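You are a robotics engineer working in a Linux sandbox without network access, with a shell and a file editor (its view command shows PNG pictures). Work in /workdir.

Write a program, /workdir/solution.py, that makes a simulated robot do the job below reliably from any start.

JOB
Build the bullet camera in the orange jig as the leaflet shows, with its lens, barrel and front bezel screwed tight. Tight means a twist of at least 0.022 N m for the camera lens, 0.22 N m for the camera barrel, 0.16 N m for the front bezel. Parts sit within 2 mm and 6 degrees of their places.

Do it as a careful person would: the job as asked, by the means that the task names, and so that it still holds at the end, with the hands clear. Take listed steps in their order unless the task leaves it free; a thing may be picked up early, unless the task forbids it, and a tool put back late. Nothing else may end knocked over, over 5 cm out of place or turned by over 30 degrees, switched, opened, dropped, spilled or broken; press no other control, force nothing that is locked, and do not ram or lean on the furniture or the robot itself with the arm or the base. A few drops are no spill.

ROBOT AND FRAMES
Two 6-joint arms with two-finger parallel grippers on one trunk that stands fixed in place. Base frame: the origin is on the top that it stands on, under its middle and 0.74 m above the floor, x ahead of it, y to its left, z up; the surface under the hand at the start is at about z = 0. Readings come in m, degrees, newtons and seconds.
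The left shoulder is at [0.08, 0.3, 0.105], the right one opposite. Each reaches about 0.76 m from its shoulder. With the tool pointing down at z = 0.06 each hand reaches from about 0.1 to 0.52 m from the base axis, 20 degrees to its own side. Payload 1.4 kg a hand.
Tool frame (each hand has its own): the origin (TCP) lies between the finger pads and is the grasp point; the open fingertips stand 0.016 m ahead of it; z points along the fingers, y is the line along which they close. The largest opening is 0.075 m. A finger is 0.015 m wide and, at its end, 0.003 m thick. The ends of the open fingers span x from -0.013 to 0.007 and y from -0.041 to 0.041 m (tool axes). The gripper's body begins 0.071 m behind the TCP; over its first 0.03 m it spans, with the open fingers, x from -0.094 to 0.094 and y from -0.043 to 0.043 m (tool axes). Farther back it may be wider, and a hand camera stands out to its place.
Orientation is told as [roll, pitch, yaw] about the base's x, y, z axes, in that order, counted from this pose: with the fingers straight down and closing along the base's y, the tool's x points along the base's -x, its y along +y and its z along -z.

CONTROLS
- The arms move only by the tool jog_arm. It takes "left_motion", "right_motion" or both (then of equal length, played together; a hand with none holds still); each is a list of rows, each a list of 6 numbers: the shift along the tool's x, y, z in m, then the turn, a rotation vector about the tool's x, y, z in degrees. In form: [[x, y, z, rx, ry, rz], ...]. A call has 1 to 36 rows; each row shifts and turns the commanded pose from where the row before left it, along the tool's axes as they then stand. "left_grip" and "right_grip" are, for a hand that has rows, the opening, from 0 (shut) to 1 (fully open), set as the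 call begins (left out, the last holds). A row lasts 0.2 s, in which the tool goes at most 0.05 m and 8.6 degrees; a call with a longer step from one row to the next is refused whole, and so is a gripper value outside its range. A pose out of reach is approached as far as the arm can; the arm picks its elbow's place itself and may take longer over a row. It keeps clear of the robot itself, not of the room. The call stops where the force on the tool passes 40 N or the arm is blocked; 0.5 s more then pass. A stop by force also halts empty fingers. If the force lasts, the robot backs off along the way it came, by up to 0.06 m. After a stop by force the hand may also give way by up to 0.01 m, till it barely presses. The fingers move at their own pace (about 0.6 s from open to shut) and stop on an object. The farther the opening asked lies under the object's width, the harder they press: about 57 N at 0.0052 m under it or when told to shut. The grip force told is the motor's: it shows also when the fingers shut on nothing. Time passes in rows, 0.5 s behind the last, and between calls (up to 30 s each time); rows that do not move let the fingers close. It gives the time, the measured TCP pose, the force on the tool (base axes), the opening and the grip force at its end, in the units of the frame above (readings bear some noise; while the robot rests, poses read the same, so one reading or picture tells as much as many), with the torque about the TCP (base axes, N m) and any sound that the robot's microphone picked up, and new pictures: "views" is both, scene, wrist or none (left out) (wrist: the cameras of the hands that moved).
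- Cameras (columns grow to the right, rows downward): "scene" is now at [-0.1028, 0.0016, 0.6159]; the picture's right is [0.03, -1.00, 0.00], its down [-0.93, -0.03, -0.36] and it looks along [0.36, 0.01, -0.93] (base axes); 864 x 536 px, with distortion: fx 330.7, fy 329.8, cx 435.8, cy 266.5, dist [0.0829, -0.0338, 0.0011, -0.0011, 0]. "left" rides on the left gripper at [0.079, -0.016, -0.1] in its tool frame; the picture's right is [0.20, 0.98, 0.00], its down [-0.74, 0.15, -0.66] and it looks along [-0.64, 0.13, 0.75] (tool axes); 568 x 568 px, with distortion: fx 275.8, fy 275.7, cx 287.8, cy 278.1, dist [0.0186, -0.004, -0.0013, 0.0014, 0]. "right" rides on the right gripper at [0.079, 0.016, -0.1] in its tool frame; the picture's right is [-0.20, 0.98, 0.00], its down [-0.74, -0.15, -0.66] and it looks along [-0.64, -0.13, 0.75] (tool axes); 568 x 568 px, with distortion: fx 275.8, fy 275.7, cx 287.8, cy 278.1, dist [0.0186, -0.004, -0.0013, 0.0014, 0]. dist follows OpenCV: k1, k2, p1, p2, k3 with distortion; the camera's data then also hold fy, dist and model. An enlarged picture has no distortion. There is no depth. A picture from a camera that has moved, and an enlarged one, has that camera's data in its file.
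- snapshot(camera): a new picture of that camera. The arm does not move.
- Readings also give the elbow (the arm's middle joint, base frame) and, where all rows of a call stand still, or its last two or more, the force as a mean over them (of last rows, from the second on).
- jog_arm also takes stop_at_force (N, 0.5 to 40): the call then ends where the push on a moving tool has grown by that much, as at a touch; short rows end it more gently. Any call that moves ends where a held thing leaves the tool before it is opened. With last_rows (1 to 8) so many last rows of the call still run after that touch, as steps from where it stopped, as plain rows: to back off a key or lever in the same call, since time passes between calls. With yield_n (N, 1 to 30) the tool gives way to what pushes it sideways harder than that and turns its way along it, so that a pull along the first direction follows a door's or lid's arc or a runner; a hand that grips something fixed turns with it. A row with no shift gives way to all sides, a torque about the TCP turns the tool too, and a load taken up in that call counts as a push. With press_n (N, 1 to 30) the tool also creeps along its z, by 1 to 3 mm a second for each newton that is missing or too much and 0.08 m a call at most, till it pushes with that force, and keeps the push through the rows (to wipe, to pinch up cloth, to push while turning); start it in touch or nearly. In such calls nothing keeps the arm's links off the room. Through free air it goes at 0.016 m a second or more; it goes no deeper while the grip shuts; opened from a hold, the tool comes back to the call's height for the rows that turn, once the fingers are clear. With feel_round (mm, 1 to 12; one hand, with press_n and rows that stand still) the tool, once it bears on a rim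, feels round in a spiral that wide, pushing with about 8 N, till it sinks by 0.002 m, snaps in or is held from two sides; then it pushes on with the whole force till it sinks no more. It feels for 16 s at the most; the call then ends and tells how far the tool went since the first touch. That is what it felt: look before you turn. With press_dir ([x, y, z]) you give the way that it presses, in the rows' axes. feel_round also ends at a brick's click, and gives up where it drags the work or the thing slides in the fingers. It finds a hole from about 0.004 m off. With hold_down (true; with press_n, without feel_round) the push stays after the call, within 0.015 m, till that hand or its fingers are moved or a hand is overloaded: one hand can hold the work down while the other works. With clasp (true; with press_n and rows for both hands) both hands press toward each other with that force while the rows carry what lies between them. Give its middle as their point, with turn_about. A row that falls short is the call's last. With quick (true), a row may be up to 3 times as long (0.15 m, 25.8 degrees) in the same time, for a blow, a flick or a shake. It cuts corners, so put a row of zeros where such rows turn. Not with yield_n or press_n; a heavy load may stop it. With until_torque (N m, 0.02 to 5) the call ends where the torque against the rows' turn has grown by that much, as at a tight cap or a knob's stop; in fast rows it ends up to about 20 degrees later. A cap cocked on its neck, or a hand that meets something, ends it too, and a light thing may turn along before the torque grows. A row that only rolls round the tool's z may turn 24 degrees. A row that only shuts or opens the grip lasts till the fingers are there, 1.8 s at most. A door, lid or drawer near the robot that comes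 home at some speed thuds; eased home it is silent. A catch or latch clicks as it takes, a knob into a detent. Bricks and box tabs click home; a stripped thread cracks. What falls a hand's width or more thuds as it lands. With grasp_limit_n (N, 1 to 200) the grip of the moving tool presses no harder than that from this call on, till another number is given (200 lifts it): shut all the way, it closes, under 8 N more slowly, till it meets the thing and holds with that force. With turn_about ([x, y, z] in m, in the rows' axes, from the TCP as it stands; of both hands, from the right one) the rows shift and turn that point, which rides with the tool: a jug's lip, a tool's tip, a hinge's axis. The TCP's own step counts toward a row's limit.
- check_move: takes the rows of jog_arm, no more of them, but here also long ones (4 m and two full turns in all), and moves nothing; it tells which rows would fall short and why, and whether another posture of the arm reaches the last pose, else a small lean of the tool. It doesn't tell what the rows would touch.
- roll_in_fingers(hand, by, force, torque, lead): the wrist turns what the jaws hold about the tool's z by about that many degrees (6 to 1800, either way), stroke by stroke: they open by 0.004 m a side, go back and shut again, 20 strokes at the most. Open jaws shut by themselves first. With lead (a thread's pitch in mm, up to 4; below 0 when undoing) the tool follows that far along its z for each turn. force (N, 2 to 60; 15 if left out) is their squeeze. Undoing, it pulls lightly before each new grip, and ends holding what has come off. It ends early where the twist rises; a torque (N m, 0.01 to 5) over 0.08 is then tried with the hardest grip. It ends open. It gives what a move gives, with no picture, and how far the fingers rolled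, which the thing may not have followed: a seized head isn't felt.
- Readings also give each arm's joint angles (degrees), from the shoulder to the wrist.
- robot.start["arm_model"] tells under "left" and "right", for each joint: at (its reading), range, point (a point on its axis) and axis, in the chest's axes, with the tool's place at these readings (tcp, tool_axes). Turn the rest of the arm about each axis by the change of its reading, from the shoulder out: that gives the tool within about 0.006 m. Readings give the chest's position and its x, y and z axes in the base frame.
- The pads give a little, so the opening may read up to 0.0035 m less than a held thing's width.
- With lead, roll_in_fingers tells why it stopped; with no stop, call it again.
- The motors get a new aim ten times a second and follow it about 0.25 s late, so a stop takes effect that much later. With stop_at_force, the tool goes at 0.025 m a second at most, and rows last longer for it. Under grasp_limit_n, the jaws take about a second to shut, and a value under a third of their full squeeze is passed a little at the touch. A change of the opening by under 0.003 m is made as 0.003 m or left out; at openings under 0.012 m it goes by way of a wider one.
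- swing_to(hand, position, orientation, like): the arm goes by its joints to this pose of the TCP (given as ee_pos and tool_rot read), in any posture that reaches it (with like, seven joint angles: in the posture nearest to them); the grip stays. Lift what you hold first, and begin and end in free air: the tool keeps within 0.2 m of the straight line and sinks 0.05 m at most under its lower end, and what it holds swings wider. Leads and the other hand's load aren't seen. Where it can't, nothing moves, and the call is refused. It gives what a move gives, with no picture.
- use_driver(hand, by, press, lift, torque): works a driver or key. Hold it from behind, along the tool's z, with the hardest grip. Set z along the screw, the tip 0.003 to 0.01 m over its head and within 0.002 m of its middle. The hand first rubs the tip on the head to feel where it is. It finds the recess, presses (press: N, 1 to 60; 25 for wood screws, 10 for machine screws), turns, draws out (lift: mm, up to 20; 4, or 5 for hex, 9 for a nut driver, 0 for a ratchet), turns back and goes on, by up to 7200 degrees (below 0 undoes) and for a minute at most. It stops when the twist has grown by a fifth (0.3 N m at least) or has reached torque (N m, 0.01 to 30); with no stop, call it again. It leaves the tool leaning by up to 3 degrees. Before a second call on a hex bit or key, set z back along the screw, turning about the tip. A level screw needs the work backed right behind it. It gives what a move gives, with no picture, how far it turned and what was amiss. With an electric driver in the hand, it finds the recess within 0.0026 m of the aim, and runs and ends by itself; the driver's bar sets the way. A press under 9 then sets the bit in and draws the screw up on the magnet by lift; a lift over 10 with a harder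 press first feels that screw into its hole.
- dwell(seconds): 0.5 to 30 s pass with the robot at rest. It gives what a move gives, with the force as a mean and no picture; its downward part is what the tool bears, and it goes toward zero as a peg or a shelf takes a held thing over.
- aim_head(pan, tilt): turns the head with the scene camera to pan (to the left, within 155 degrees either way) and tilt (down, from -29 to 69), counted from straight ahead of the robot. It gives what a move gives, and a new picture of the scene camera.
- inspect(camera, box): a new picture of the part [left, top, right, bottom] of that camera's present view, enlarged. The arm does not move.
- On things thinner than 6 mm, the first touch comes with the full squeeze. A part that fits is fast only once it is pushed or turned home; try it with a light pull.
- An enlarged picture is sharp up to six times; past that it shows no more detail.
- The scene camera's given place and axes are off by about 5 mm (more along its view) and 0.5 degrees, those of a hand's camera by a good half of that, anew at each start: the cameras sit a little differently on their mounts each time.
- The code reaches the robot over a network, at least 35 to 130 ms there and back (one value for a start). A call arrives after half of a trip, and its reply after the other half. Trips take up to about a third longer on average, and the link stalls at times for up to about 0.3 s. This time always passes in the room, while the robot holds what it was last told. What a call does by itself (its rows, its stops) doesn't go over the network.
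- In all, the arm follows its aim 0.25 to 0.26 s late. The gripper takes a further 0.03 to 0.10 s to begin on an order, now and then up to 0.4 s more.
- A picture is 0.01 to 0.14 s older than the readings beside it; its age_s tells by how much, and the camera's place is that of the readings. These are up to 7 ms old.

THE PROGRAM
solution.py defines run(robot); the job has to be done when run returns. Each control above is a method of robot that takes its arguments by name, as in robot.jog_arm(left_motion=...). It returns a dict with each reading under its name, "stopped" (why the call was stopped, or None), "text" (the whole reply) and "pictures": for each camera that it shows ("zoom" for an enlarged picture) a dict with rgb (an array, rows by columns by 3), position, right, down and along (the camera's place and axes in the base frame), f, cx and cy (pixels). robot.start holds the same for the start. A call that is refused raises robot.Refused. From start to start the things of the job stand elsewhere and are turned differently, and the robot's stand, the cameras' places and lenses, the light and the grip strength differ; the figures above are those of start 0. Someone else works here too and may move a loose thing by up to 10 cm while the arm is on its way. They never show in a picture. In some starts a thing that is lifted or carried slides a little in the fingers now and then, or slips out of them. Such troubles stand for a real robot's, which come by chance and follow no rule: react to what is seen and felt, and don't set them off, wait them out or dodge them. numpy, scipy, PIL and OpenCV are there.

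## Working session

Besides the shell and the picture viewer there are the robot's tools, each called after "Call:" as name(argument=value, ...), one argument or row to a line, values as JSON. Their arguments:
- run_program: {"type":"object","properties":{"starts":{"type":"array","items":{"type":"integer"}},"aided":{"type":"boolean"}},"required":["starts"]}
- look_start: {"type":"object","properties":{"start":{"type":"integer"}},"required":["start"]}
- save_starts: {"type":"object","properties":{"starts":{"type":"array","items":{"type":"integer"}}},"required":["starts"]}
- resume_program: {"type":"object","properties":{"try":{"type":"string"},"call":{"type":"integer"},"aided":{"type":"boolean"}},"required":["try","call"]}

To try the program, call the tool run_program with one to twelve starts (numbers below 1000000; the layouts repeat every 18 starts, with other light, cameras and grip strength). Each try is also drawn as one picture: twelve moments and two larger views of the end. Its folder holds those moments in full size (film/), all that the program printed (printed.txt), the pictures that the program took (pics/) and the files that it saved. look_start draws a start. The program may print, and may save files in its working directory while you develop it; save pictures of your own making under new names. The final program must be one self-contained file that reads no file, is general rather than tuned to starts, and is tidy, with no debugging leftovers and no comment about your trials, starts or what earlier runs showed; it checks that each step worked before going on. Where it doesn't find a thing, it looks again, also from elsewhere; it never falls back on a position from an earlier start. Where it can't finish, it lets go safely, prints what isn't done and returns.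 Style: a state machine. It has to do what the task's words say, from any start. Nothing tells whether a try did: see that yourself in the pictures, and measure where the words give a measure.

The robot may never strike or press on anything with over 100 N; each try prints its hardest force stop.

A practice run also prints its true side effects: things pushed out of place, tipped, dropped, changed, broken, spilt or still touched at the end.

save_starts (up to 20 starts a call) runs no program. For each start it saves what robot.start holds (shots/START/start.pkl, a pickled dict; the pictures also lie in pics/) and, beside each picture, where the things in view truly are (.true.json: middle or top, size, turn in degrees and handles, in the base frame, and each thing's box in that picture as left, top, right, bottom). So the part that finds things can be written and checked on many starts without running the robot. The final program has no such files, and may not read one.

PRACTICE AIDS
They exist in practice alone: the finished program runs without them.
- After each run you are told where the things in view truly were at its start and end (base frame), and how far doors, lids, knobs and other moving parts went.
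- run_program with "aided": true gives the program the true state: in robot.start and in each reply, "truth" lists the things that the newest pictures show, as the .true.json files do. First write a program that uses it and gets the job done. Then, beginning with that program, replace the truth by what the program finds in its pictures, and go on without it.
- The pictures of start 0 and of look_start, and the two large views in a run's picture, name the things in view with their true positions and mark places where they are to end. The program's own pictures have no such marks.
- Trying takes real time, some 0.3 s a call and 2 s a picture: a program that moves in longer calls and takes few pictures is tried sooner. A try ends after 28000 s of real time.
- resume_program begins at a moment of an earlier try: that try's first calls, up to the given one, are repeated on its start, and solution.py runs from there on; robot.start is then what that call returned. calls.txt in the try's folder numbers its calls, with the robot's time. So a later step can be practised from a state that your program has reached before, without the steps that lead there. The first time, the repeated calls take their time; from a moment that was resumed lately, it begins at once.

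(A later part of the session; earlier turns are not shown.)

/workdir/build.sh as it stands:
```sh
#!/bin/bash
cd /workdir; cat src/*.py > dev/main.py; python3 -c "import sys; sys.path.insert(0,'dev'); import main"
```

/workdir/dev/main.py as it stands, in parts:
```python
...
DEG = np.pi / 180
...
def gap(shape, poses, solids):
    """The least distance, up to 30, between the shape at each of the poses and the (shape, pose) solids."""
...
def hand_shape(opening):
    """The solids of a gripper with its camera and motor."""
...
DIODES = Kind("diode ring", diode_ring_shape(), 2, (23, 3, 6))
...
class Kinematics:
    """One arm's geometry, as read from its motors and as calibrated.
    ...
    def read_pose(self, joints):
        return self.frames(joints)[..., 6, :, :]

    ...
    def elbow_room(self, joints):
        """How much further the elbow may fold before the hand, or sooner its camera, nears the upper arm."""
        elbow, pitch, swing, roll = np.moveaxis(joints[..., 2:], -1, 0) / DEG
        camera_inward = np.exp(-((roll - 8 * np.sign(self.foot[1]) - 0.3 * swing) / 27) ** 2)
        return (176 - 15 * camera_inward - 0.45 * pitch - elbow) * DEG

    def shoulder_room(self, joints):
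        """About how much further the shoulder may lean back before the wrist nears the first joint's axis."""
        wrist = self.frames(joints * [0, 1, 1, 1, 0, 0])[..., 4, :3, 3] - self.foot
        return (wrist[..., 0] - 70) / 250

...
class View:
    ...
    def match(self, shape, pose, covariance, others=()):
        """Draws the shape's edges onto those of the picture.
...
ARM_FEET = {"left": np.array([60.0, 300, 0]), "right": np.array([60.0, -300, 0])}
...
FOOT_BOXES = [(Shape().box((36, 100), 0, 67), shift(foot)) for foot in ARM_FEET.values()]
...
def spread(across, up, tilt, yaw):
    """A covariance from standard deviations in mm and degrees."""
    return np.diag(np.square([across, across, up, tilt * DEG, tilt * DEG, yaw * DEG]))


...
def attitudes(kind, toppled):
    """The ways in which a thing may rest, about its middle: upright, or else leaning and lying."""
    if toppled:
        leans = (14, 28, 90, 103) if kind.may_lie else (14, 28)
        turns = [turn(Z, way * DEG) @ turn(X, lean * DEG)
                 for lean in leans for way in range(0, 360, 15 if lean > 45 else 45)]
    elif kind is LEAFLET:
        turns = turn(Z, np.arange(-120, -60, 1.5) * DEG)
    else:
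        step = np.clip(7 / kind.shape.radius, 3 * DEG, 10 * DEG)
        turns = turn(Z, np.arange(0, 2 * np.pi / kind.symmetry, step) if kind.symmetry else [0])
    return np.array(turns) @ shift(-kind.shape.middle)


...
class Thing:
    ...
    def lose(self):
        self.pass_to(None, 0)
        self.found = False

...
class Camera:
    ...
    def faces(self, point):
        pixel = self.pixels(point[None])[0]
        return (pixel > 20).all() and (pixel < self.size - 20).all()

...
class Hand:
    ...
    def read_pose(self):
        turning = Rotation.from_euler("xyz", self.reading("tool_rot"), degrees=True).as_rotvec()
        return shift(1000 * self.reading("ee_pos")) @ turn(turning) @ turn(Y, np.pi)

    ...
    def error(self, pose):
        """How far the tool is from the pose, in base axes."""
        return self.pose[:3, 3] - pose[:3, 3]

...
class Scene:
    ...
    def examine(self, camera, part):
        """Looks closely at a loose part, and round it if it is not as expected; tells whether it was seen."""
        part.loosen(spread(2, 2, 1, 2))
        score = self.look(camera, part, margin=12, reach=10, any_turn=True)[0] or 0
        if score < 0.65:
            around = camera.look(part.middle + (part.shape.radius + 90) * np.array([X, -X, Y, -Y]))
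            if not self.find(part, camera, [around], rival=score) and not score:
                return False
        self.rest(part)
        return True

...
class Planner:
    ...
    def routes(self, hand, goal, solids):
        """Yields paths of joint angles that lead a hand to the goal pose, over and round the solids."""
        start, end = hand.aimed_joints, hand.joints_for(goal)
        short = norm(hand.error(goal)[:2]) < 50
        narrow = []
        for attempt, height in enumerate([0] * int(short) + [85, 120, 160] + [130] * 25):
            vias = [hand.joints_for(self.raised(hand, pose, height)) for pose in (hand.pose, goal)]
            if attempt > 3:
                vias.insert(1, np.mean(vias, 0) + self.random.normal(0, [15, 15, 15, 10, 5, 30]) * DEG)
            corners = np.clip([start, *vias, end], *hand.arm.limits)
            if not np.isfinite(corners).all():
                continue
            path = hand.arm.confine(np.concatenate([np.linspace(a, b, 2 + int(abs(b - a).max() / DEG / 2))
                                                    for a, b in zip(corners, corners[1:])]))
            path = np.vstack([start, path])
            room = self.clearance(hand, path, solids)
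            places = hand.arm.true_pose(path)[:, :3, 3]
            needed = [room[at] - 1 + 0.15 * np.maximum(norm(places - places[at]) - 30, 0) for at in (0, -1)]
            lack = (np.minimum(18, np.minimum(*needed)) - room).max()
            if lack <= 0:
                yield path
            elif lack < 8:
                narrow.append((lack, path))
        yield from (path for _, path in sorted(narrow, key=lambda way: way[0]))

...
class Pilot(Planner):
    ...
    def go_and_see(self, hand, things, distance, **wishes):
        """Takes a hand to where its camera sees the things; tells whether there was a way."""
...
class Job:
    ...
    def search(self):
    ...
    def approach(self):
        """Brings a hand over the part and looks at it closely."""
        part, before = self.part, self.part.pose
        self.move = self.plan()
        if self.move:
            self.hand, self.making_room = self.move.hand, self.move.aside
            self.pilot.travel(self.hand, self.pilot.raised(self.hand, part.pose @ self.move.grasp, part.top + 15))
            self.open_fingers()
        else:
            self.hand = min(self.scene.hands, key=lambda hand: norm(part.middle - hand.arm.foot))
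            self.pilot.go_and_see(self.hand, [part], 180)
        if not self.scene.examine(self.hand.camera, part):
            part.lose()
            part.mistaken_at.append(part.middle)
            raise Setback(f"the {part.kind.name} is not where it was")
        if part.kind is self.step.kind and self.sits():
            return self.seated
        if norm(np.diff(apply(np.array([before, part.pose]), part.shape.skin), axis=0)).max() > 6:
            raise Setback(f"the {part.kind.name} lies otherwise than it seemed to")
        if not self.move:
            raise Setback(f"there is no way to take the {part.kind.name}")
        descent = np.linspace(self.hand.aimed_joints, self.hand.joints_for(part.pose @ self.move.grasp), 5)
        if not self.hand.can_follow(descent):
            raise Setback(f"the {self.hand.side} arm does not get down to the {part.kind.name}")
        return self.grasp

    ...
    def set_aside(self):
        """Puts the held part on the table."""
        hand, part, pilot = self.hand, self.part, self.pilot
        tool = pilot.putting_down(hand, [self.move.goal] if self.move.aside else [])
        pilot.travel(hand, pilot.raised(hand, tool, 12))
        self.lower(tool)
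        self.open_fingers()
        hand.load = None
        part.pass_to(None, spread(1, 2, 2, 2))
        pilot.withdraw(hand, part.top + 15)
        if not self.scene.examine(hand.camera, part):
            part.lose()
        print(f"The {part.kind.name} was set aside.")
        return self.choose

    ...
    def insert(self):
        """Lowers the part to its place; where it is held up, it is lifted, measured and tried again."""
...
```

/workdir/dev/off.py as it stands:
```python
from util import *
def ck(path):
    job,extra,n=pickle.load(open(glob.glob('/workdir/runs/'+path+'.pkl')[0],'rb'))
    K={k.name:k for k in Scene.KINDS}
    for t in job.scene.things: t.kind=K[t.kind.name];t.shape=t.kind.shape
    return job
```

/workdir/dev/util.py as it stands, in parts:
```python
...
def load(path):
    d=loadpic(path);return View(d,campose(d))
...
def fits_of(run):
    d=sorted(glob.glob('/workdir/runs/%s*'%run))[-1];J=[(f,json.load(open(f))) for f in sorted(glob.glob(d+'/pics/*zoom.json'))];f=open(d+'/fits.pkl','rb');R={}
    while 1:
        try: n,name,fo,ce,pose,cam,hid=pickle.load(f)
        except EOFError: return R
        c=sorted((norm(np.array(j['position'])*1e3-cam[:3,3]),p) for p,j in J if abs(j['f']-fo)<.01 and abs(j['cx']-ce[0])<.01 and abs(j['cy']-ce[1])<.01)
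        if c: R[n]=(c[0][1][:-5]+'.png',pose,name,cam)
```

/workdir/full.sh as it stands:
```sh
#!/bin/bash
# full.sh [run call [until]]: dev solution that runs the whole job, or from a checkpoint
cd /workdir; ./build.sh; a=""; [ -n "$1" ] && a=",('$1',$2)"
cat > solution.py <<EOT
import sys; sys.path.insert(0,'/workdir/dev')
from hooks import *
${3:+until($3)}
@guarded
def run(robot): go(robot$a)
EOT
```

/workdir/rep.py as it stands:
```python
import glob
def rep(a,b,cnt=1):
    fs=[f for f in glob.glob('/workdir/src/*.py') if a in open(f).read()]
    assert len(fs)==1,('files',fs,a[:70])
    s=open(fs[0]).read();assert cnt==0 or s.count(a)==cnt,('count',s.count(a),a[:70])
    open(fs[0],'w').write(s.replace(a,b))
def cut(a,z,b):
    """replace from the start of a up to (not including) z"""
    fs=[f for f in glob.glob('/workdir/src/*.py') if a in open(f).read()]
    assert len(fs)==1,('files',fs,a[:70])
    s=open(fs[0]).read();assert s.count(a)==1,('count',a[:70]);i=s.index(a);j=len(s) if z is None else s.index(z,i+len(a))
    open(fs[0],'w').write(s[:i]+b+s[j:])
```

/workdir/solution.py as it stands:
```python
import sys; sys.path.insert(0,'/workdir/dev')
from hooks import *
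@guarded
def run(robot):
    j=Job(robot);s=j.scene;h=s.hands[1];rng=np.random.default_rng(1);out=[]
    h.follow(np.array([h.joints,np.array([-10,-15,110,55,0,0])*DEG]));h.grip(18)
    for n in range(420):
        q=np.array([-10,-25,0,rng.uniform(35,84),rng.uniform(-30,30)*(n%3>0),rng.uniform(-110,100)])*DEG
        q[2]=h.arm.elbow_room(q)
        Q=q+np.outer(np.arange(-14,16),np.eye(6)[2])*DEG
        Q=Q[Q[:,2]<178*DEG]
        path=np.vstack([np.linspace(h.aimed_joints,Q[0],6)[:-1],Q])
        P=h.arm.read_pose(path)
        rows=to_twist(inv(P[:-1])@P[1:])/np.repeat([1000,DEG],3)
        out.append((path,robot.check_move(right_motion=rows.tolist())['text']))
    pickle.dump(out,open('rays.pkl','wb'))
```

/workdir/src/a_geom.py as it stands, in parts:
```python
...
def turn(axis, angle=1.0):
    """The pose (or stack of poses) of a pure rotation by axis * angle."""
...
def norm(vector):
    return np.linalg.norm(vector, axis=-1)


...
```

```bash
cd /workdir/dev; cat > selfc6.py <<'EOF'
from util import *
from collections import Counter
D=pickle.load(open(glob.glob('/workdir/runs/045_*/rays.pkl')[0],'rb'));a=Kinematics(ARM_FEET['right']);R=[];C=Counter()
for path,t in D:
    m=re.search(r'fall short: row (\d+).*?\(row \d+: ([^;)]*)',t);C[m and m[2]]+=1
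    q=path[int(m[1])-1] if m else path[-1]
    R.append((*q[2:]/DEG,a.elbow_room(q)/DEG,bool(m)))
R=np.array(R)
if __name__=='__main__':
  print(C)
  r=R[abs(R[:,2])<.01];r=r[r[:,3].argsort()]
  print(' '.join('%d/%d:%d'%(x[3],x[1],round(x[4])) for x in r))
EOF
python3 selfc6.py
```

```text
Counter({"the arm would meet the robot's body": 420})
-106/44:-10 -105/78:-1 -102/50:-11 -101/73:-3 -94/43:-10 -90/40:-10 -88/65:-5 -85/61:-6 -82/64:-5 -82/62:-6 -81/70:-4 -81/80:-1 -79/60:-6 -78/35:-10 -77/56:-8 -76/43:-10 -75/81:-1 -75/67:-4 -75/72:-3 -67/80:-1 -67/76:-2 -66/61:-5 -66/37:-7 -66/71:-2 -66/73:-2 -65/47:-10 -65/56:-7 -64/73:-2 -62/73:-2 -61/35:-4 -57/49:-10 -56/39:-3 -56/83:1 -54/64:-2 -52/74:0 -51/46:-10 -50/70:-1 -50/40:-4 -49/36:-1 -48/59:-4 -46/53:-8 -46/55:-5 -46/79:1 -44/35:0 -38/58:-6 -38/41:-7 -37/52:-1 -34/68:-4 -33/58:-2 -32/50:0 -32/76:-3 -30/55:0 -29/52:0 -27/42:1 -26/68:0 -23/63:1 -21/63:1 -19/70:-2 -14/55:1 -14/39:1 -13/36:0 -12/82:-6 -6/44:1 -2/69:-2 0/65:0 0/46:2 1/45:2 2/41:2 3/36:1 3/50:2 3/45:2 6/76:-5 8/41:2 8/51:1 9/81:-3 11/83:-2 11/75:-6 12/61:-2 12/81:-2 13/78:-3 16/65:-6 16/61:-4 18/74:-3 22/64:-5 24/52:-3 24/61:-4 24/36:-3 24/54:-3 25/58:-6 26/56:-5 27/48:-6 31/81:4 31/70:0 31/36:-3 31/65:-1 34/75:2 39/81:4 40/80:3 42/35:-6 43/57:-2 44/76:2 47/44:-8 48/59:-1 48/39:-9 55/51:-6 55/70:0 58/75:0 59/69:0 59/36:-10 60/65:-1 63/48:-9 63/69:-1 63/75:-1 64/83:1 65/82:0 69/66:-2 69/44:-10 70/77:-2 71/57:-5 76/58:-6 81/42:-10 82/78:-3 82/72:-3 85/35:-10 85/47:-11 86/77:-3 88/62:-5 88/72:-3 90/46:-10 92/58:-7 93/82:-1 93/48:-10 93/76:-3 94/44:-11 95/76:-3 95/74:-3 98/39:-10 98/51:-11 99/60:-6 99/51:-11
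```

```bash
cd /workdir/dev; cat > selfc7.py <<'EOF'
from selfc6 import *
from scipy.optimize import least_squares
Q=np.c_[np.full(len(R),-10),np.full(len(R),-25),R[:,:4]]*DEG
g=gap(hand_shape(18),a.read_pose(Q+np.eye(6)[2]*DEG),FOOT_BOXES);k=g>10;print(k.sum())
def lim(p,r):
    e,j4,j5,j6=r[:,:4].T
    u=j6-p[2]-p[3]*j5
    return np.minimum(p[0]-p[1]*j4+abs(u/p[4])**3+p[8]*j5**2,p[5]-p[6]*j4+p[7]*j5**2+p[9]*abs(j6))
def res(p):
    d=lim(p,R)-R[:,0];return np.where(k,d,np.minimum(d,0))
f=least_squares(res,[160,.4,-10,.3,15,195,.7,0,0,0],loss='soft_l1');print(f.x.round(4).tolist());d=res(f.x);print(np.percentile(d[k],[0,2,10,50,90,98,100]))
i=np.argsort(-d)[:8];print(np.c_[R[i,:4],d[i]].round())
D0=pickle.load(open(glob.glob('/workdir/runs/039_*/rays.pkl')[0],'rb'));B=[];F=[]
for side,w,path,t in D0:
    m=re.search(r'fall short: row (\d+).*?\(row \d+: ([^;)]*)',t);q=path*([-1,1,1,1,-1,-1] if side=='left' else 1)
    if m and 'body' in m[2] and gap(hand_shape(w),a.read_pose(q[int(m[1])]),FOOT_BOXES+[TRUNK])>12: B.append(q[int(m[1])])
    if not m: F.append(q[-1])
B=np.array(B)/DEG;F=np.array(F)/DEG;d=lim(f.x,B[:,2:])-B[:,2];d0=a.elbow_room(B*DEG)/DEG
print(len(B),np.percentile(d,[0,10,50,75,90,98,100]),np.percentile(d0,[0,10,50,75,90,98,100]))
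i=np.argsort(-d)[:60:4];print(np.c_[B[i],d[i],d0[i]].round())
EOF
python3 selfc7.py
```

```text
251
[153.9035, 0.2937, -8.3638, 0.5346, 12.1777, 194.9502, 0.7598, 0.0027, -0.0022, 0.0712]
[-5.42 -3.67 -1.87  0.43  2.54  4.35  7.25]
[[ 150.   62.   26. -110.    7.]
 [ 148.   68.   26. -101.    5.]
 [ 152.   53.    0.   24.    5.]
 [ 151.   50.   -2.   22.    5.]
 [ 145.   71.   22. -100.    4.]
 [ 151.   54.    0.   25.    4.]
 [ 149.   46.  -23.    9.    4.]
 [ 148.   66.    7. -103.    4.]]Traceback (most recent call last):
  File "/workdir/dev/selfc7.py", line 16, in <module>
    if m and 'body' in m[2] and gap(hand_shape(w),a.read_pose(q[int(m[1])]),FOOT_BOXES+[TRUNK])>12: B.append(q[int(m[1])])
                                                              ~^^^^^^^^^^^
IndexError: index 36 is out of bounds for axis 0 with size 36
```

```bash
cd /workdir; cat > /tmp/e6.py <<'EOF'
import sys; sys.path.insert(0,'/workdir')
from rep import *
cut('''        camera_inward = np.exp(''','''    def shoulder_room''','''        camera_inward = np.exp(-((roll - 10 * np.sign(self.foot[1]) - 0.5 * swing) / 25) ** 4)
        return (191.5 - 0.71 * pitch - camera_inward * (31.5 - 0.27 * pitch) - elbow) * DEG

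''')
EOF
python3 /tmp/e6.py; ./build.sh; cd dev; python3 - <<'EOF'
from selfc6 import *
Q=np.c_[np.full(len(R),-10),np.full(len(R),-25),R[:,:4]]*DEG
g=gap(hand_shape(18),a.read_pose(Q+np.eye(6)[2]*DEG),FOOT_BOXES);k=g>10
print(np.percentile(R[k,4],[0,2,10,50,90,98,100]))
EOF
cd ..; python3 /tmp/p.py 040_start4 & 
cat > /tmp/q4.py <<'EOF'
import sys; sys.path.insert(0,'/workdir/dev')
from off import *
F=fits_of('040_start33')
for n,(path,pose,name,cam) in list(F.items()):
    if name=='diode ring' and n<260:
        v=load(path);t=time.time();loose=spread(6,6,3,6)
        print(n,' '.join('%d:%.2f'%(a,v.match(DIODES.shape,pose@turn(Z,a*DEG),loose).score) for a in (0,18,24,30,48,132,150,156,162)),'%.1fs'%(time.time()-t))
EOF
python3 /tmp/q4.py | head -7; wait
```

```text
[-11.24  -9.1   -7.1   -3.65   0.44   3.63   8.82]
18 0:0.78 18:0.75 24:0.76 30:0.75 48:0.71 132:0.76 150:0.84 156:0.84 162:0.86 0.5s
202 0:0.73 18:0.52 24:0.71 30:0.57 48:0.66 132:0.75 150:0.79 156:0.80 162:0.80 0.9s
203 0:0.75 18:0.71 24:0.72 30:0.72 48:0.67 132:0.77 150:0.80 156:0.81 162:0.81 0.8s
204 0:0.74 18:0.69 24:0.68 30:0.57 48:0.66 132:0.72 150:0.78 156:0.78 162:0.77 0.7s
206 0:0.70 18:0.66 24:0.66 30:0.50 48:0.62 132:0.69 150:0.76 156:0.75 162:0.76 0.9s
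209 0:0.70 18:0.50 24:0.66 30:0.49 48:0.63 132:0.72 150:0.77 156:0.77 162:0.77 0.5s
212 0:0.55 18:0.46 24:0.52 30:0.47 48:0.48 132:0.55 150:0.58 156:0.58 162:0.43 0.7s
040_start4 45s tail c r2/0  sealin l6/0  power  l6/0  brass  r3/0  brass  r13/30  sensor r2/7  lens r1/0  nylon  r4/0  nylon  r6/0  diode  l3/7  lens h r2/0  barrel r2/0  front  r3/0
```

```bash
cd /workdir; cat > /tmp/e7.py <<'EOF'
import sys; sys.path.insert(0,'/workdir')
from rep import *
rep('leans = (14, 28, 90, 103) if kind.may_lie else (14, 28)','leans = (14, 28, 90, 103) if kind.may_lie else (14, 28, 42)')
rep('''        short = norm(hand.error(goal)[:2]) < 50
        narrow = []
        for attempt, height in enumerate([0] * int(short) + [85, 120, 160] + [130] * 25):''',
'''        low = [0] if norm(hand.error(goal)[:2]) < 50 else [40] if hand.load else []
        narrow = []
        for attempt, height in enumerate(low + [85, 120, 160] + [130] * 25):''')
rep('''rival=score) and not score:
                return False''','''rival=score) and not score:
                part.lose()
                part.mistaken_at.append(part.middle)
                return False''')
rep('''        if not self.scene.examine(self.hand.camera, part):
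            part.lose()
            part.mistaken_at.append(part.middle)
''','''        if not self.scene.examine(self.hand.camera, part):
''')
rep('''        if not self.scene.examine(hand.camera, part):
            part.lose()
''','''        self.scene.examine(hand.camera, part)
''')
rep('''            self.pilot.go_and_see(self.hand, [part], 180)
''','''            self.pilot.go_and_see(self.hand, [part], 180)
            for other in self.loose:
                if other.found and 0 < norm(other.middle - part.middle) < 80 and self.hand.camera.faces(other.middle):
                    self.scene.examine(self.hand.camera, other)
''')
EOF
python3 /tmp/e7.py; ./full.sh
```

```text
(no output)
```

Call:
run_program(
  starts=[36,38,21,22,43,26,27,49,14,51,16,17],
  aided=true,
)

```text
start 36: the program ran to its end; ended at 1540 s after 837 calls; force stops 0; side effects: none; picture: runs/046_start36/film.png
truly, at the start (base frame, m): tail cap middle [0.056, -0.112, 0.039], turned -115.0 degrees; sealing ring middle [0.245, 0.192, 0.018], turned -73.0 degrees; power board middle [0.19, 0.084, 0.021], turned -73.0 degrees; sensor board middle [0.108, 0.179, 0.012], turned -83.0 degrees; diode ring middle [0.27, 0.108, 0.019], turned -73.0 degrees; lens hood middle [0.152, -0.049, 0.009], turned 90.0 degrees; brass spacer middle [0.139, -0.129, 0.006], turned 50.0 degrees; nylon spacer middle [0.434, -0.064, 0.007], turned 65.0 degrees; brass spacer middle [0.164, -0.238, 0.006], turned 5.0 degrees; nylon spacer middle [0.302, -0.019, 0.007], turned 174.0 degrees; camera lens middle [0.299, -0.363, 0.008], turned -97.0 degrees; camera barrel middle [0.378, -0.411, 0.033], turned 67.0 degrees; front bezel middle [0.376, -0.181, 0.007], turned 25.0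 degrees; blue relay middle [0.348, 0.39, 0.018], turned -82.0 degrees; output plug middle [0.26, 0.292, 0.019], turned -90.0 degrees; output plug middle [0.26, 0.334, 0.019], turned -90.0 degrees
truly, at the end (base frame, m): tail cap middle [0.228, -0.12, 0.049], turned -92.0 degrees; sealing ring middle [0.228, -0.12, 0.035], turned -72.0 degrees; camera barrel middle [0.228, -0.12, 0.069], turned 123.0 degrees; front bezel middle [0.228, -0.12, 0.102], turned 83.0 degrees; power unit chassis middle [0.263, 0.6, 0.011], turned -90.0 degrees; pink fuse middle [0.196, 0.418, 0.017], turned -90.0 degrees; output plug middle [0.26, 0.418, 0.019], turned -90.0 degrees; red fuse middle [0.196, 0.376, 0.017], turned -90.0 degrees; output plug middle [0.26, 0.376, 0.019], turned -90.0 degrees; fuse stand middle [0.228, 0.355, 0.008], turned -90.0 degrees; purple fuse middle [0.196, 0.334, 0.017], turned -90.0 degrees; output plug middle [0.26, 0.334, 0.019], turned -90.0 degrees; blue relay middle [0.348, 0.39, 0.018], turned -82.0 degrees; peg board middle [0.24, -0.295, 0.008], turned -97.0 degrees; orange fuse middle [0.196, 0.292, 0.017], turned -90.0 degrees; output plug middle [0.26, 0.292, 0.019], turned -90.0 degrees
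Setback: the right arm does not get down to the tail cap.
The sensor board was set aside.
The camera lens was set aside.
The camera is built.

start 38: the program ran to its end; ended at 1602 s after 875 calls; force stops 0; side effects: none; picture: runs/046_start38/film.png
truly, at the start (base frame, m): tail cap middle [0.417, -0.119, 0.039], turned 138.0 degrees; sealing ring middle [0.314, 0.253, 0.018], turned -105.0 degrees; power board middle [0.21, 0.19, 0.021], turned -105.0 degrees; sensor board middle [0.296, 0.049, 0.025], turned -22.0 degrees; diode ring middle [0.291, 0.168, 0.019], turned -105.0 degrees; lens hood middle [0.215, -0.324, 0.009], turned 140.0 degrees; brass spacer middle [0.459, 0.001, 0.006], turned 59.0 degrees; nylon spacer middle [0.455, -0.265, 0.007], turned 15.0 degrees; brass spacer middle [0.134, -0.118, 0.006], turned -22.0 degrees; nylon spacer middle [0.482, 0.056, 0.007], turned -96.0 degrees; camera lens middle [0.123, -0.184, 0.015], turned -74.0 degrees; camera barrel middle [0.381, -0.234, 0.033], turned 88.0 degrees; front bezel middle [0.385, -0.002, 0.007], turned 19.0 degrees; ribbed parts board middle [0.262, 0.221, 0.008], turned -105.0 degrees; output plug middle [0.31, 0.442, 0.019], turned -90.0 degrees; peg board middle [0.278, -0.16, 0.008], turned -90.0 degrees
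truly, at the end (base frame, m): tail cap middle [0.278, 0.03, 0.049], turned -92.0 degrees; sealing ring middle [0.277, 0.029, 0.035], turned 135.0 degrees; nylon spacer middle [0.279, 0.047, 0.071], turned 107.0 degrees; camera barrel middle [0.278, 0.03, 0.069], turned 117.0 degrees; front bezel middle [0.278, 0.03, 0.102], turned -95.0 degrees; pink fuse middle [0.246, 0.568, 0.017], turned -90.0 degrees; red fuse middle [0.246, 0.526, 0.017], turned -90.0 degrees; output plug middle [0.31, 0.568, 0.019], turned -90.0 degrees; purple fuse middle [0.246, 0.484, 0.017], turned -90.0 degrees; fuse stand middle [0.278, 0.505, 0.008], turned -90.0 degrees; output plug middle [0.31, 0.526, 0.019], turned -90.0 degrees; power unit chassis middle [0.313, 0.75, 0.011], turned -90.0 degrees; orange fuse middle [0.246, 0.442, 0.017], turned -90.0 degrees; output plug middle [0.31, 0.484, 0.019], turned -90.0 degrees; output plug middle [0.31, 0.442, 0.019], turned -90.0 degrees; blue relay middle [0.398, 0.54, 0.018], turned -82.0 degrees
The sensor board was set aside.
Setback: the nylon spacer is not where it was.
The camera is built.

start 21: the program ran to its end; ended at 1371 s after 816 calls; force stops 0; side effects: none; picture: runs/046_start21/film.png
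truly, at the start (base frame, m): tail cap middle [0.425, -0.207, 0.039], turned 121.0 degrees; sealing ring middle [0.293, 0.2, 0.018], turned -99.0 degrees; power board middle [0.197, 0.125, 0.021], turned -99.0 degrees; sensor board middle [0.494, 0.03, 0.014], turned 21.0 degrees; diode ring middle [0.28, 0.113, 0.019], turned -99.0 degrees; lens hood middle [0.139, -0.177, 0.009], turned 97.0 degrees; brass spacer middle [0.448, -0.427, 0.006], turned 121.0 degrees; nylon spacer middle [0.374, -0.469, 0.007], turned -83.0 degrees; brass spacer middle [0.485, -0.111, 0.006], turned -40.0 degrees; nylon spacer middle [0.261, -0.151, 0.007], turned 5.0 degrees; camera lens middle [0.24, -0.3, 0.024], turned 91.0 degrees; camera barrel middle [0.383, -0.334, 0.033], turned 124.0 degrees; front bezel middle [0.443, 0.036, 0.007], turned 145.0 degrees; output plug middle [0.31, 0.342, 0.019], turned -90.0 degrees; output plug middle [0.31, 0.384, 0.019], turned -90.0 degrees; blue relay middle [0.398, 0.44, 0.018], turned -82.0 degrees
truly, at the end (base frame, m): tail cap middle [0.278, -0.07, 0.049], turned 88.0 degrees; sealing ring middle [0.278, -0.07, 0.035], turned -43.0 degrees; sensor board middle [0.278, -0.07, 0.069], turned 87.0 degrees; camera barrel middle [0.278, -0.07, 0.069], turned 160.0 degrees; front bezel middle [0.278, -0.07, 0.102], turned 96.0 degrees; power unit chassis middle [0.313, 0.65, 0.011], turned -90.0 degrees; pink fuse middle [0.246, 0.468, 0.017], turned -90.0 degrees; red fuse middle [0.246, 0.426, 0.017], turned -90.0 degrees; output plug middle [0.31, 0.468, 0.019], turned -90.0 degrees; output plug middle [0.31, 0.426, 0.019], turned -90.0 degrees; purple fuse middle [0.246, 0.384, 0.017], turned -90.0 degrees; fuse stand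 middle [0.278, 0.405, 0.008], turned -90.0 degrees; output plug middle [0.31, 0.384, 0.019], turned -90.0 degrees; orange fuse middle [0.246, 0.342, 0.017], turned -90.0 degrees; blue relay middle [0.398, 0.44, 0.018], turned -82.0 degrees; output plug middle [0.31, 0.342, 0.019], turned -90.0 degrees
The camera is built.

start 22: the program ran to its end; ended at 1606 s after 888 calls; force stops 0; side effects: none; picture: runs/046_start22/film.png
truly, at the start (base frame, m): tail cap middle [0.278, -0.142, 0.039], turned -178.0 degrees; sealing ring middle [0.383, 0.222, 0.018], turned -67.0 degrees; power board middle [0.341, 0.108, 0.021], turned -67.0 degrees; sensor board middle [0.337, -0.025, 0.01], turned -176.0 degrees; diode ring middle [0.418, 0.141, 0.019], turned -67.0 degrees; lens hood middle [0.486, -0.35, 0.009], turned 103.0 degrees; brass spacer middle [0.443, -0.117, 0.006], turned 48.0 degrees; nylon spacer middle [0.158, -0.147, 0.007], turned 65.0 degrees; nylon spacer middle [0.168, 0.001, 0.007], turned 65.0 degrees; camera lens middle [0.228, -0.298, 0.023], turned 180.0 degrees; camera barrel middle [0.426, -0.267, 0.033], turned 51.0 degrees; front bezel middle [0.375, -0.145, 0.007], turned 154.0 degrees; output plug middle [0.31, 0.342, 0.019], turned -90.0 degrees; output plug middle [0.31, 0.384, 0.019], turned -90.0 degrees; blue relay middle [0.398, 0.44, 0.018], turned -82.0 degrees; ribbed parts board middle [0.362, 0.165, 0.008], turned -67.0 degrees
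truly, at the end (base frame, m): tail cap middle [0.278, -0.07, 0.049], turned 88.0 degrees; sealing ring middle [0.278, -0.069, 0.035], turned -50.0 degrees; power board middle [0.278, -0.07, 0.054], turned -92.0 degrees; diode ring middle [0.278, -0.07, 0.081], turned -92.0 degrees; camera barrel middle [0.278, -0.07, 0.069], turned 133.0 degrees; front bezel middle [0.278, -0.07, 0.102], turned -169.0 degrees; power unit chassis middle [0.313, 0.65, 0.011], turned -90.0 degrees; pink fuse middle [0.246, 0.468, 0.017], turned -90.0 degrees; red fuse middle [0.246, 0.426, 0.017], turned -90.0 degrees; output plug middle [0.31, 0.468, 0.019], turned -90.0 degrees; output plug middle [0.31, 0.426, 0.019], turned -90.0 degrees; purple fuse middle [0.246, 0.384, 0.017], turned -90.0 degrees; fuse stand middle [0.278, 0.405, 0.008], turned -90.0 degrees; output plug middle [0.31, 0.384, 0.019], turned -90.0 degrees; orange fuse middle [0.246, 0.342, 0.017], turned -90.0 degrees; blue relay middle [0.398, 0.44, 0.018], turned -82.0 degrees
Setback: no free way was found for the right hand.
Setback: the brass spacer lies otherwise than it seemed to.
Setback: the nylon spacer lies otherwise than it seemed to.
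The camera is built.

start 43: the program ran to its end; ended at 1509 s after 846 calls; force stops 0; side effects: none; picture: runs/046_start43/film.png
truly, at the start (base frame, m): tail cap middle [0.114, -0.035, 0.039], turned 127.0 degrees; sealing ring middle [0.34, 0.288, 0.018], turned -97.0 degrees; power board middle [0.245, 0.212, 0.021], turned -97.0 degrees; sensor board middle [0.141, 0.239, 0.007], turned 101.0 degrees; diode ring middle [0.328, 0.201, 0.019], turned -97.0 degrees; lens hood middle [0.184, 0.123, 0.009], turned -154.0 degrees; brass spacer middle [0.102, -0.178, 0.006], turned 74.0 degrees; nylon spacer middle [0.284, -0.298, 0.007], turned -70.0 degrees; brass spacer middle [0.157, -0.099, 0.006], turned -29.0 degrees; nylon spacer middle [0.226, 0.028, 0.017], turned 65.0 degrees; camera lens middle [0.165, -0.211, 0.008], turned -92.0 degrees; camera barrel middle [0.334, -0.229, 0.033], turned 95.0 degrees; front bezel middle [0.391, 0.048, 0.007], turned -101.0 degrees; ribbed parts board middle [0.292, 0.25, 0.008], turned -97.0 degrees; peg board middle [0.232, -0.161, 0.008], turned -94.0 degrees; white stock carton middle [0.618, 0.41, 0.04], turned -95.0 degrees
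truly, at the end (base frame, m): tail cap middle [0.228, 0.03, 0.049], turned 88.0 degrees; sealing ring middle [0.228, 0.031, 0.035], turned 113.0 degrees; diode ring middle [0.228, 0.03, 0.081], turned -93.0 degrees; camera barrel middle [0.228, 0.03, 0.069], turned 145.0 degrees; front bezel middle [0.228, 0.03, 0.102], turned -142.0 degrees; red fuse middle [0.196, 0.526, 0.017], turned -90.0 degrees; output plug middle [0.26, 0.568, 0.019], turned -90.0 degrees; purple fuse middle [0.196, 0.484, 0.017], turned -90.0 degrees; power unit chassis middle [0.263, 0.75, 0.011], turned -90.0 degrees; output plug middle [0.26, 0.526, 0.019], turned -90.0 degrees; fuse stand middle [0.228, 0.505, 0.008], turned -90.0 degrees; output plug middle [0.26, 0.484, 0.019], turned -90.0 degrees; orange fuse middle [0.196, 0.442, 0.017], turned -90.0 degrees; output plug middle [0.26, 0.442, 0.019], turned -90.0 degrees; blue relay middle [0.348, 0.54, 0.018], turned -82.0 degrees
The nylon spacer was set aside.
The camera lens was set aside.
The camera is built.

start 26: the program ran to its end; ended at 1351 s after 777 calls; force stops 0; side effects: none; picture: runs/046_start26/film.png
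truly, at the start (base frame, m): tail cap middle [0.155, -0.05, 0.039], turned -86.0 degrees; sealing ring middle [0.295, 0.184, 0.018], turned -67.0 degrees; power board middle [0.251, 0.07, 0.021], turned -67.0 degrees; sensor board middle [0.303, -0.046, 0.01], turned -20.0 degrees; diode ring middle [0.328, 0.103, 0.019], turned -67.0 degrees; lens hood middle [0.397, -0.175, 0.009], turned -158.0 degrees; brass spacer middle [0.465, -0.363, 0.006], turned -113.0 degrees; nylon spacer middle [0.138, -0.217, 0.007], turned -152.0 degrees; brass spacer middle [0.446, -0.115, 0.006], turned 70.0 degrees; nylon spacer middle [0.17, -0.123, 0.007], turned 72.0 degrees; camera lens middle [0.292, -0.368, 0.023], turned -173.0 degrees; camera barrel middle [0.298, -0.447, 0.033], turned 83.0 degrees; front bezel middle [0.408, -0.042, 0.007], turned -48.0 degrees; output plug middle [0.31, 0.292, 0.019], turned -90.0 degrees; blue relay middle [0.398, 0.39, 0.018], turned -82.0 degrees; output plug middle [0.31, 0.334, 0.019], turned -90.0 degrees
truly, at the end (base frame, m): tail cap middle [0.278, -0.12, 0.049], turned -92.0 degrees; sealing ring middle [0.279, -0.119, 0.035], turned -71.0 degrees; diode ring middle [0.278, -0.119, 0.081], turned 88.0 degrees; camera barrel middle [0.278, -0.12, 0.069], turned 152.0 degrees; front bezel middle [0.278, -0.12, 0.102], turned -18.0 degrees; power unit chassis middle [0.313, 0.6, 0.011], turned -90.0 degrees; pink fuse middle [0.246, 0.418, 0.017], turned -90.0 degrees; backup battery middle [0.343, 0.835, 0.026], turned -93.0 degrees; output plug middle [0.31, 0.418, 0.019], turned -90.0 degrees; red fuse middle [0.246, 0.376, 0.017], turned -90.0 degrees; output plug middle [0.31, 0.376, 0.019], turned -90.0 degrees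; fuse stand middle [0.278, 0.355, 0.008], turned -90.0 degrees; purple fuse middle [0.246, 0.334, 0.017], turned -90.0 degrees; output plug middle [0.31, 0.334, 0.019], turned -90.0 degrees; orange fuse middle [0.246, 0.292, 0.017], turned -90.0 degrees; blue relay middle [0.398, 0.39, 0.018], turned -82.0 degrees
The camera is built.

start 27: the program ran to its end; ended at 1324 s after 771 calls; force stops 0; side effects: none; picture: runs/046_start27/film.png
truly, at the start (base frame, m): tail cap middle [0.418, -0.055, 0.039], turned -114.0 degrees; sealing ring middle [0.366, 0.364, 0.018], turned -97.0 degrees; power board middle [0.271, 0.287, 0.021], turned -97.0 degrees; sensor board middle [0.383, 0.163, 0.007], turned -80.0 degrees; diode ring middle [0.355, 0.277, 0.019], turned -97.0 degrees; lens hood middle [0.404, -0.222, 0.009], turned -36.0 degrees; brass spacer middle [0.182, -0.181, 0.006], turned 80.0 degrees; nylon spacer middle [0.354, 0.089, 0.007], turned -67.0 degrees; brass spacer middle [0.215, 0.015, 0.006], turned 120.0 degrees; nylon spacer middle [0.353, -0.322, 0.007], turned -69.0 degrees; camera lens middle [0.364, -0.128, 0.015], turned -55.0 degrees; camera barrel middle [0.51, -0.156, 0.033], turned 63.0 degrees; front bezel middle [0.418, 0.078, 0.007], turned 102.0 degrees; ribbed parts board middle [0.318, 0.326, 0.008], turned -97.0 degrees; leaflet middle [0.599, 0.153, 0.133], turned -88.0 degrees; peg board middle [0.278, -0.11, 0.008], turned -90.0 degrees
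truly, at the end (base frame, m): tail cap middle [0.278, 0.08, 0.049], turned -92.0 degrees; sealing ring middle [0.278, 0.081, 0.035], turned 132.0 degrees; power board middle [0.278, 0.08, 0.054], turned -93.0 degrees; sensor board middle [0.278, 0.079, 0.069], turned -93.0 degrees; diode ring middle [0.278, 0.079, 0.081], turned 88.0 degrees; nylon spacer middle [0.279, 0.097, 0.071], turned 51.0 degrees; camera barrel middle [0.278, 0.08, 0.069], turned 95.0 degrees; front bezel middle [0.278, 0.08, 0.102], turned 19.0 degrees; pink fuse middle [0.246, 0.618, 0.017], turned -90.0 degrees; red fuse middle [0.246, 0.576, 0.017], turned -90.0 degrees; purple fuse middle [0.246, 0.534, 0.017], turned -90.0 degrees; output plug middle [0.31, 0.618, 0.019], turned -90.0 degrees; fuse stand middle [0.278, 0.555, 0.008], turned -90.0 degrees; orange fuse middle [0.246, 0.492, 0.017], turned -90.0 degrees; output plug middle [0.31, 0.576, 0.019], turned -90.0 degrees; output plug middle [0.31, 0.534, 0.019], turned -90.0 degrees
The camera is built.

start 49: the program ran to its end; ended at 1557 s after 863 calls; force stops 0; side effects: none; picture: runs/046_start49/film.png
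truly, at the start (base frame, m): tail cap middle [0.172, 0.071, 0.039], turned 177.0 degrees; sealing ring middle [0.41, 0.233, 0.018], turned -91.0 degrees; power board middle [0.324, 0.147, 0.021], turned -91.0 degrees; sensor board middle [0.393, 0.059, 0.007], turned 98.0 degrees; diode ring middle [0.408, 0.145, 0.019], turned -91.0 degrees; lens hood middle [0.342, -0.01, 0.009], turned -118.0 degrees; brass spacer middle [0.55, -0.307, 0.006], turned -164.0 degrees; nylon spacer middle [0.4, -0.167, 0.007], turned 18.0 degrees; brass spacer middle [0.366, -0.142, 0.006], turned -79.0 degrees; nylon spacer middle [0.338, 0.065, 0.007], turned 17.0 degrees; camera lens middle [0.187, -0.189, 0.011], turned -170.0 degrees; camera barrel middle [0.415, -0.309, 0.033], turned 107.0 degrees; front bezel middle [0.318, -0.211, 0.007], turned -70.0 degrees; ribbed parts board middle [0.367, 0.19, 0.008], turned -91.0 degrees; output plug middle [0.31, 0.392, 0.019], turned -90.0 degrees; output plug middle [0.31, 0.434, 0.019], turned -90.0 degrees
truly, at the end (base frame, m): tail cap middle [0.278, -0.02, 0.049], turned 88.0 degrees; sealing ring middle [0.278, -0.02, 0.035], turned -47.0 degrees; power board middle [0.278, -0.02, 0.054], turned -91.0 degrees; sensor board middle [0.278, -0.02, 0.069], turned 87.0 degrees; diode ring middle [0.278, -0.02, 0.081], turned -93.0 degrees; camera barrel middle [0.278, -0.02, 0.069], turned 152.0 degrees; front bezel middle [0.278, -0.02, 0.102], turned 99.0 degrees; pink fuse middle [0.246, 0.518, 0.017], turned -90.0 degrees; power unit chassis middle [0.313, 0.7, 0.011], turned -90.0 degrees; red fuse middle [0.246, 0.476, 0.017], turned -90.0 degrees; output plug middle [0.31, 0.518, 0.019], turned -90.0 degrees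; purple fuse middle [0.246, 0.434, 0.017], turned -90.0 degrees; output plug middle [0.31, 0.476, 0.019], turned -90.0 degrees; fuse stand middle [0.278, 0.455, 0.008], turned -90.0 degrees; output plug middle [0.31, 0.434, 0.019], turned -90.0 degrees; orange fuse middle [0.246, 0.392, 0.017], turned -90.0 degrees
Setback: no free way was found for the right hand.
The camera lens was set aside.
Setback: the right arm was stopped: stopped in row 7 (right hand): the held thing left the tool; the commanded
The camera is built.

start 14: the program ran to its end; ended at 1379 s after 757 calls; force stops 0; side effects: none; picture: runs/046_start14/film.png
truly, at the start (base frame, m): tail cap middle [0.444, 0.141, 0.039], turned -126.0 degrees; sealing ring middle [0.278, 0.172, 0.018], turned -78.0 degrees; power board middle [0.214, 0.068, 0.021], turned -78.0 degrees; sensor board middle [0.308, 0.228, 0.013], turned -162.0 degrees; diode ring middle [0.297, 0.086, 0.019], turned -78.0 degrees; lens hood middle [0.194, -0.083, 0.009], turned -85.0 degrees; brass spacer middle [0.51, -0.244, 0.006], turned 45.0 degrees; nylon spacer middle [0.317, -0.101, 0.013], turned 118.0 degrees; brass spacer middle [0.131, -0.116, 0.006], turned -45.0 degrees; nylon spacer middle [0.252, -0.027, 0.013], turned 137.0 degrees; camera lens middle [0.378, -0.342, 0.015], turned -13.0 degrees; camera barrel middle [0.469, -0.317, 0.033], turned 114.0 degrees; front bezel middle [0.403, -0.202, 0.007], turned -132.0 degrees; output plug middle [0.31, 0.342, 0.019], turned -90.0 degrees; output plug middle [0.31, 0.384, 0.019], turned -90.0 degrees; peg board middle [0.278, -0.26, 0.008], turned -90.0 degrees
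truly, at the end (base frame, m): tail cap middle [0.278, -0.07, 0.049], turned -92.0 degrees; sealing ring middle [0.278, -0.069, 0.035], turned -46.0 degrees; sensor board middle [0.278, -0.07, 0.069], turned 87.0 degrees; camera barrel middle [0.278, -0.07, 0.069], turned 151.0 degrees; front bezel middle [0.278, -0.07, 0.102], turned -75.0 degrees; power unit chassis middle [0.313, 0.65, 0.011], turned -90.0 degrees; pink fuse middle [0.246, 0.468, 0.017], turned -90.0 degrees; red fuse middle [0.246, 0.426, 0.017], turned -90.0 degrees; output plug middle [0.31, 0.468, 0.019], turned -90.0 degrees; output plug middle [0.31, 0.426, 0.019], turned -90.0 degrees; purple fuse middle [0.246, 0.384, 0.017], turned -90.0 degrees; fuse stand middle [0.278, 0.405, 0.008], turned -90.0 degrees; output plug middle [0.31, 0.384, 0.019], turned -90.0 degrees; orange fuse middle [0.246, 0.342, 0.017], turned -90.0 degrees; blue relay middle [0.398, 0.44, 0.018], turned -82.0 degrees; output plug middle [0.31, 0.342, 0.019], turned -90.0 degrees
The camera is built.

start 51: the program ran to its end; ended at 811 s after 328 calls; force stops 0; side effects: none; picture: runs/046_start51/film.png
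truly, at the start (base frame, m): tail cap middle [0.462, -0.149, 0.039], turned 127.0 degrees; sealing ring middle [0.356, 0.188, 0.018], turned -104.0 degrees; power board middle [0.253, 0.124, 0.021], turned -104.0 degrees; sensor board middle [0.299, 0.012, 0.007], turned 10.0 degrees; diode ring middle [0.335, 0.103, 0.019], turned -104.0 degrees; lens hood middle [0.323, -0.114, 0.013], turned 77.0 degrees; brass spacer middle [0.292, -0.358, 0.006], turned -112.0 degrees; nylon spacer middle [0.359, -0.279, 0.007], turned -50.0 degrees; brass spacer middle [0.181, -0.238, 0.014], turned 143.0 degrees; nylon spacer middle [0.191, -0.132, 0.007], turned -69.0 degrees; camera lens middle [0.373, -0.223, 0.015], turned 17.0 degrees; camera barrel middle [0.458, -0.318, 0.033], turned 87.0 degrees; front bezel middle [0.431, -0.027, 0.007], turned -117.0 degrees; output plug middle [0.31, 0.342, 0.019], turned -90.0 degrees; output plug middle [0.31, 0.384, 0.019], turned -90.0 degrees; blue relay middle [0.398, 0.44, 0.018], turned -82.0 degrees
truly, at the end (base frame, m): tail cap middle [0.278, -0.07, 0.049], turned -89.0 degrees; sealing ring middle [0.278, -0.07, 0.035], turned -45.0 degrees; power board middle [0.277, -0.07, 0.054], turned -90.0 degrees; sensor board middle [0.299, 0.012, 0.007], turned 10.0 degrees; diode ring middle [0.335, 0.103, 0.019], turned -104.0 degrees; lens hood middle [0.323, -0.114, 0.013], turned 77.0 degrees; brass spacer middle [0.278, -0.087, 0.057], turned -6.0 degrees; nylon spacer middle [0.359, -0.279, 0.007], turned -50.0 degrees; brass spacer middle [0.278, -0.053, 0.057], turned -84.0 degrees; nylon spacer middle [0.191, -0.132, 0.007], turned -69.0 degrees; camera lens middle [0.373, -0.223, 0.015], turned 17.0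 degrees; camera barrel middle [0.458, -0.318, 0.033], turned 87.0 degrees; front bezel middle [0.431, -0.027, 0.007], turned -117.0 degrees; power unit chassis middle [0.313, 0.65, 0.011], turned -90.0 degrees; pink fuse middle [0.246, 0.468, 0.017], turned -90.0 degrees; red fuse middle [0.246, 0.426, 0.017], turned -90.0 degrees
Setback: the brass spacer does not sit in its place.
Setback: there is no way to take the brass spacer.
Setback: there is no way to take the brass spacer.
Setback: there is no way to take the brass spacer.
Setback: there is no way to take the brass spacer.
Setback: there is no way to take the brass spacer.
Setback: there is no way to take the brass spacer.
Setback: there is no way to take the brass spacer.
Setback: there is no way to take the brass spacer.
Setback: there is no way to take the brass spacer.
Setback: there is no way to take the brass spacer.
Setback: there is no way to take the brass spacer.
Setback: there is no way to take the brass spacer.
Not done: brass spacer, sensor board, camera lens, nylon spacer, nylon spacer, diode ring, lens hood, camera b

start 16: the program ran to its end; ended at 1443 s after 825 calls; force stops 0; side effects: none; picture: runs/046_start16/film.png
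truly, at the start (base frame, m): tail cap middle [0.161, 0.076, 0.039], turned 9.0 degrees; sealing ring middle [0.445, 0.334, 0.018], turned -87.0 degrees; power board middle [0.366, 0.241, 0.021], turned -87.0 degrees; sensor board middle [0.323, 0.153, 0.01], turned 79.0 degrees; diode ring middle [0.45, 0.246, 0.019], turned -87.0 degrees; lens hood middle [0.19, -0.162, 0.009], turned 8.0 degrees; brass spacer middle [0.194, 0.018, 0.006], turned -179.0 degrees; nylon spacer middle [0.325, -0.252, 0.007], turned 104.0 degrees; brass spacer middle [0.076, 0.08, 0.006], turned -24.0 degrees; nylon spacer middle [0.356, -0.24, 0.007], turned 135.0 degrees; camera lens middle [0.329, -0.126, 0.023], turned -113.0 degrees; camera barrel middle [0.422, -0.22, 0.033], turned -129.0 degrees; front bezel middle [0.421, 0.131, 0.007], turned -154.0 degrees; ribbed parts board middle [0.406, 0.287, 0.008], turned -87.0 degrees; output plug middle [0.31, 0.492, 0.019], turned -90.0 degrees; peg board middle [0.36, -0.064, 0.008], turned -105.0 degrees
truly, at the end (base frame, m): tail cap middle [0.278, 0.08, 0.049], turned 88.0 degrees; sealing ring middle [0.278, 0.08, 0.035], turned 135.0 degrees; power board middle [0.278, 0.08, 0.054], turned -92.0 degrees; sensor board middle [0.278, 0.08, 0.069], turned 88.0 degrees; diode ring middle [0.278, 0.08, 0.081], turned -92.0 degrees; camera barrel middle [0.278, 0.08, 0.069], turned -98.0 degrees; front bezel middle [0.278, 0.08, 0.102], turned 150.0 degrees; pink fuse middle [0.246, 0.618, 0.017], turned -90.0 degrees; red fuse middle [0.246, 0.576, 0.017], turned -90.0 degrees; purple fuse middle [0.246, 0.534, 0.017], turned -90.0 degrees; fuse stand middle [0.278, 0.555, 0.008], turned -90.0 degrees; output plug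 middle [0.31, 0.618, 0.019], turned -90.0 degrees; orange fuse middle [0.246, 0.492, 0.017], turned -90.0 degrees; output plug middle [0.31, 0.576, 0.019], turned -90.0 degrees; output plug middle [0.31, 0.534, 0.019], turned -90.0 degrees; output plug middle [0.31, 0.492, 0.019], turned -90.0 degrees
Setback: the sensor board is not where it was.
The camera is built.

start 17: the program ran to its end; ended at 1156 s after 524 calls; force stops 0; side effects: none; picture: runs/046_start17/film.png
truly, at the start (base frame, m): tail cap middle [0.313, -0.38, 0.039], turned 88.0 degrees; sealing ring middle [0.374, 0.245, 0.018], turned -101.0 degrees; power board middle [0.275, 0.174, 0.021], turned -101.0 degrees; sensor board middle [0.22, -0.039, 0.01], turned -25.0 degrees; diode ring middle [0.358, 0.158, 0.019], turned -101.0 degrees; lens hood middle [0.151, -0.043, 0.009], turned -99.0 degrees; brass spacer middle [0.449, -0.227, 0.006], turned -1.0 degrees; nylon spacer middle [0.285, -0.185, 0.015], turned -34.0 degrees; brass spacer middle [0.309, -0.062, 0.012], turned -18.0 degrees; nylon spacer middle [0.044, -0.146, 0.007], turned -174.0 degrees; camera lens middle [0.294, -0.227, 0.024], turned 91.0 degrees; camera barrel middle [0.419, -0.29, 0.033], turned 66.0 degrees; front bezel middle [0.411, -0.022, 0.007], turned 137.0 degrees; output plug middle [0.31, 0.392, 0.019], turned -90.0 degrees; ribbed parts board middle [0.324, 0.21, 0.008], turned -101.0 degrees; peg board middle [0.316, -0.177, 0.008], turned -89.0 degrees
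truly, at the end (base frame, m): tail cap middle [0.278, -0.02, 0.049], turned 88.0 degrees; sealing ring middle [0.278, -0.02, 0.035], turned -45.0 degrees; power board middle [0.278, -0.019, 0.054], turned -92.0 degrees; sensor board middle [0.278, -0.019, 0.069], turned -94.0 degrees; diode ring middle [0.358, 0.158, 0.019], turned -101.0 degrees; lens hood middle [0.151, -0.043, 0.009], turned -99.0 degrees; nylon spacer middle [0.279, -0.003, 0.071], turned -9.0 degrees; nylon spacer middle [0.003, -0.08, 0.007], turned -172.0 degrees; camera lens middle [0.278, -0.019, 0.085], turned 152.0 degrees; camera barrel middle [0.419, -0.29, 0.033], turned 66.0 degrees; front bezel middle [0.411, -0.022, 0.007], turned 137.0 degrees; pink fuse middle [0.246, 0.518, 0.017], turned -90.0 degrees; power unit chassis middle [0.313, 0.7, 0.011], turned -90.0 degrees; red fuse middle [0.246, 0.476, 0.017], turned -90.0 degrees; output plug middle [0.31, 0.518, 0.019], turned -90.0 degrees; purple fuse middle [0.246, 0.434, 0.017], turned -90.0 degrees
Setback: the nylon spacer is not where it was.
Setback: no free way was found for the right hand.
Setback: no free way was found for the right hand.
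Setback: no free way was found for the right hand.
Setback: no free way was found for the right hand.
Setback: no free way was found for the right hand.
Setback: no free way was found for the right hand.
Setback: no free way was found for the right hand.
Setback: no free way was found for the right hand.
Setback: no free way was found for the right hand.
Setback: no free way was found for the right hand.
Setback: no free way was found for the right hand.
Setback: no free way was found for the right hand.
Not done: nylon spacer, diode ring, lens hood, camera barrel, front bezel.
```

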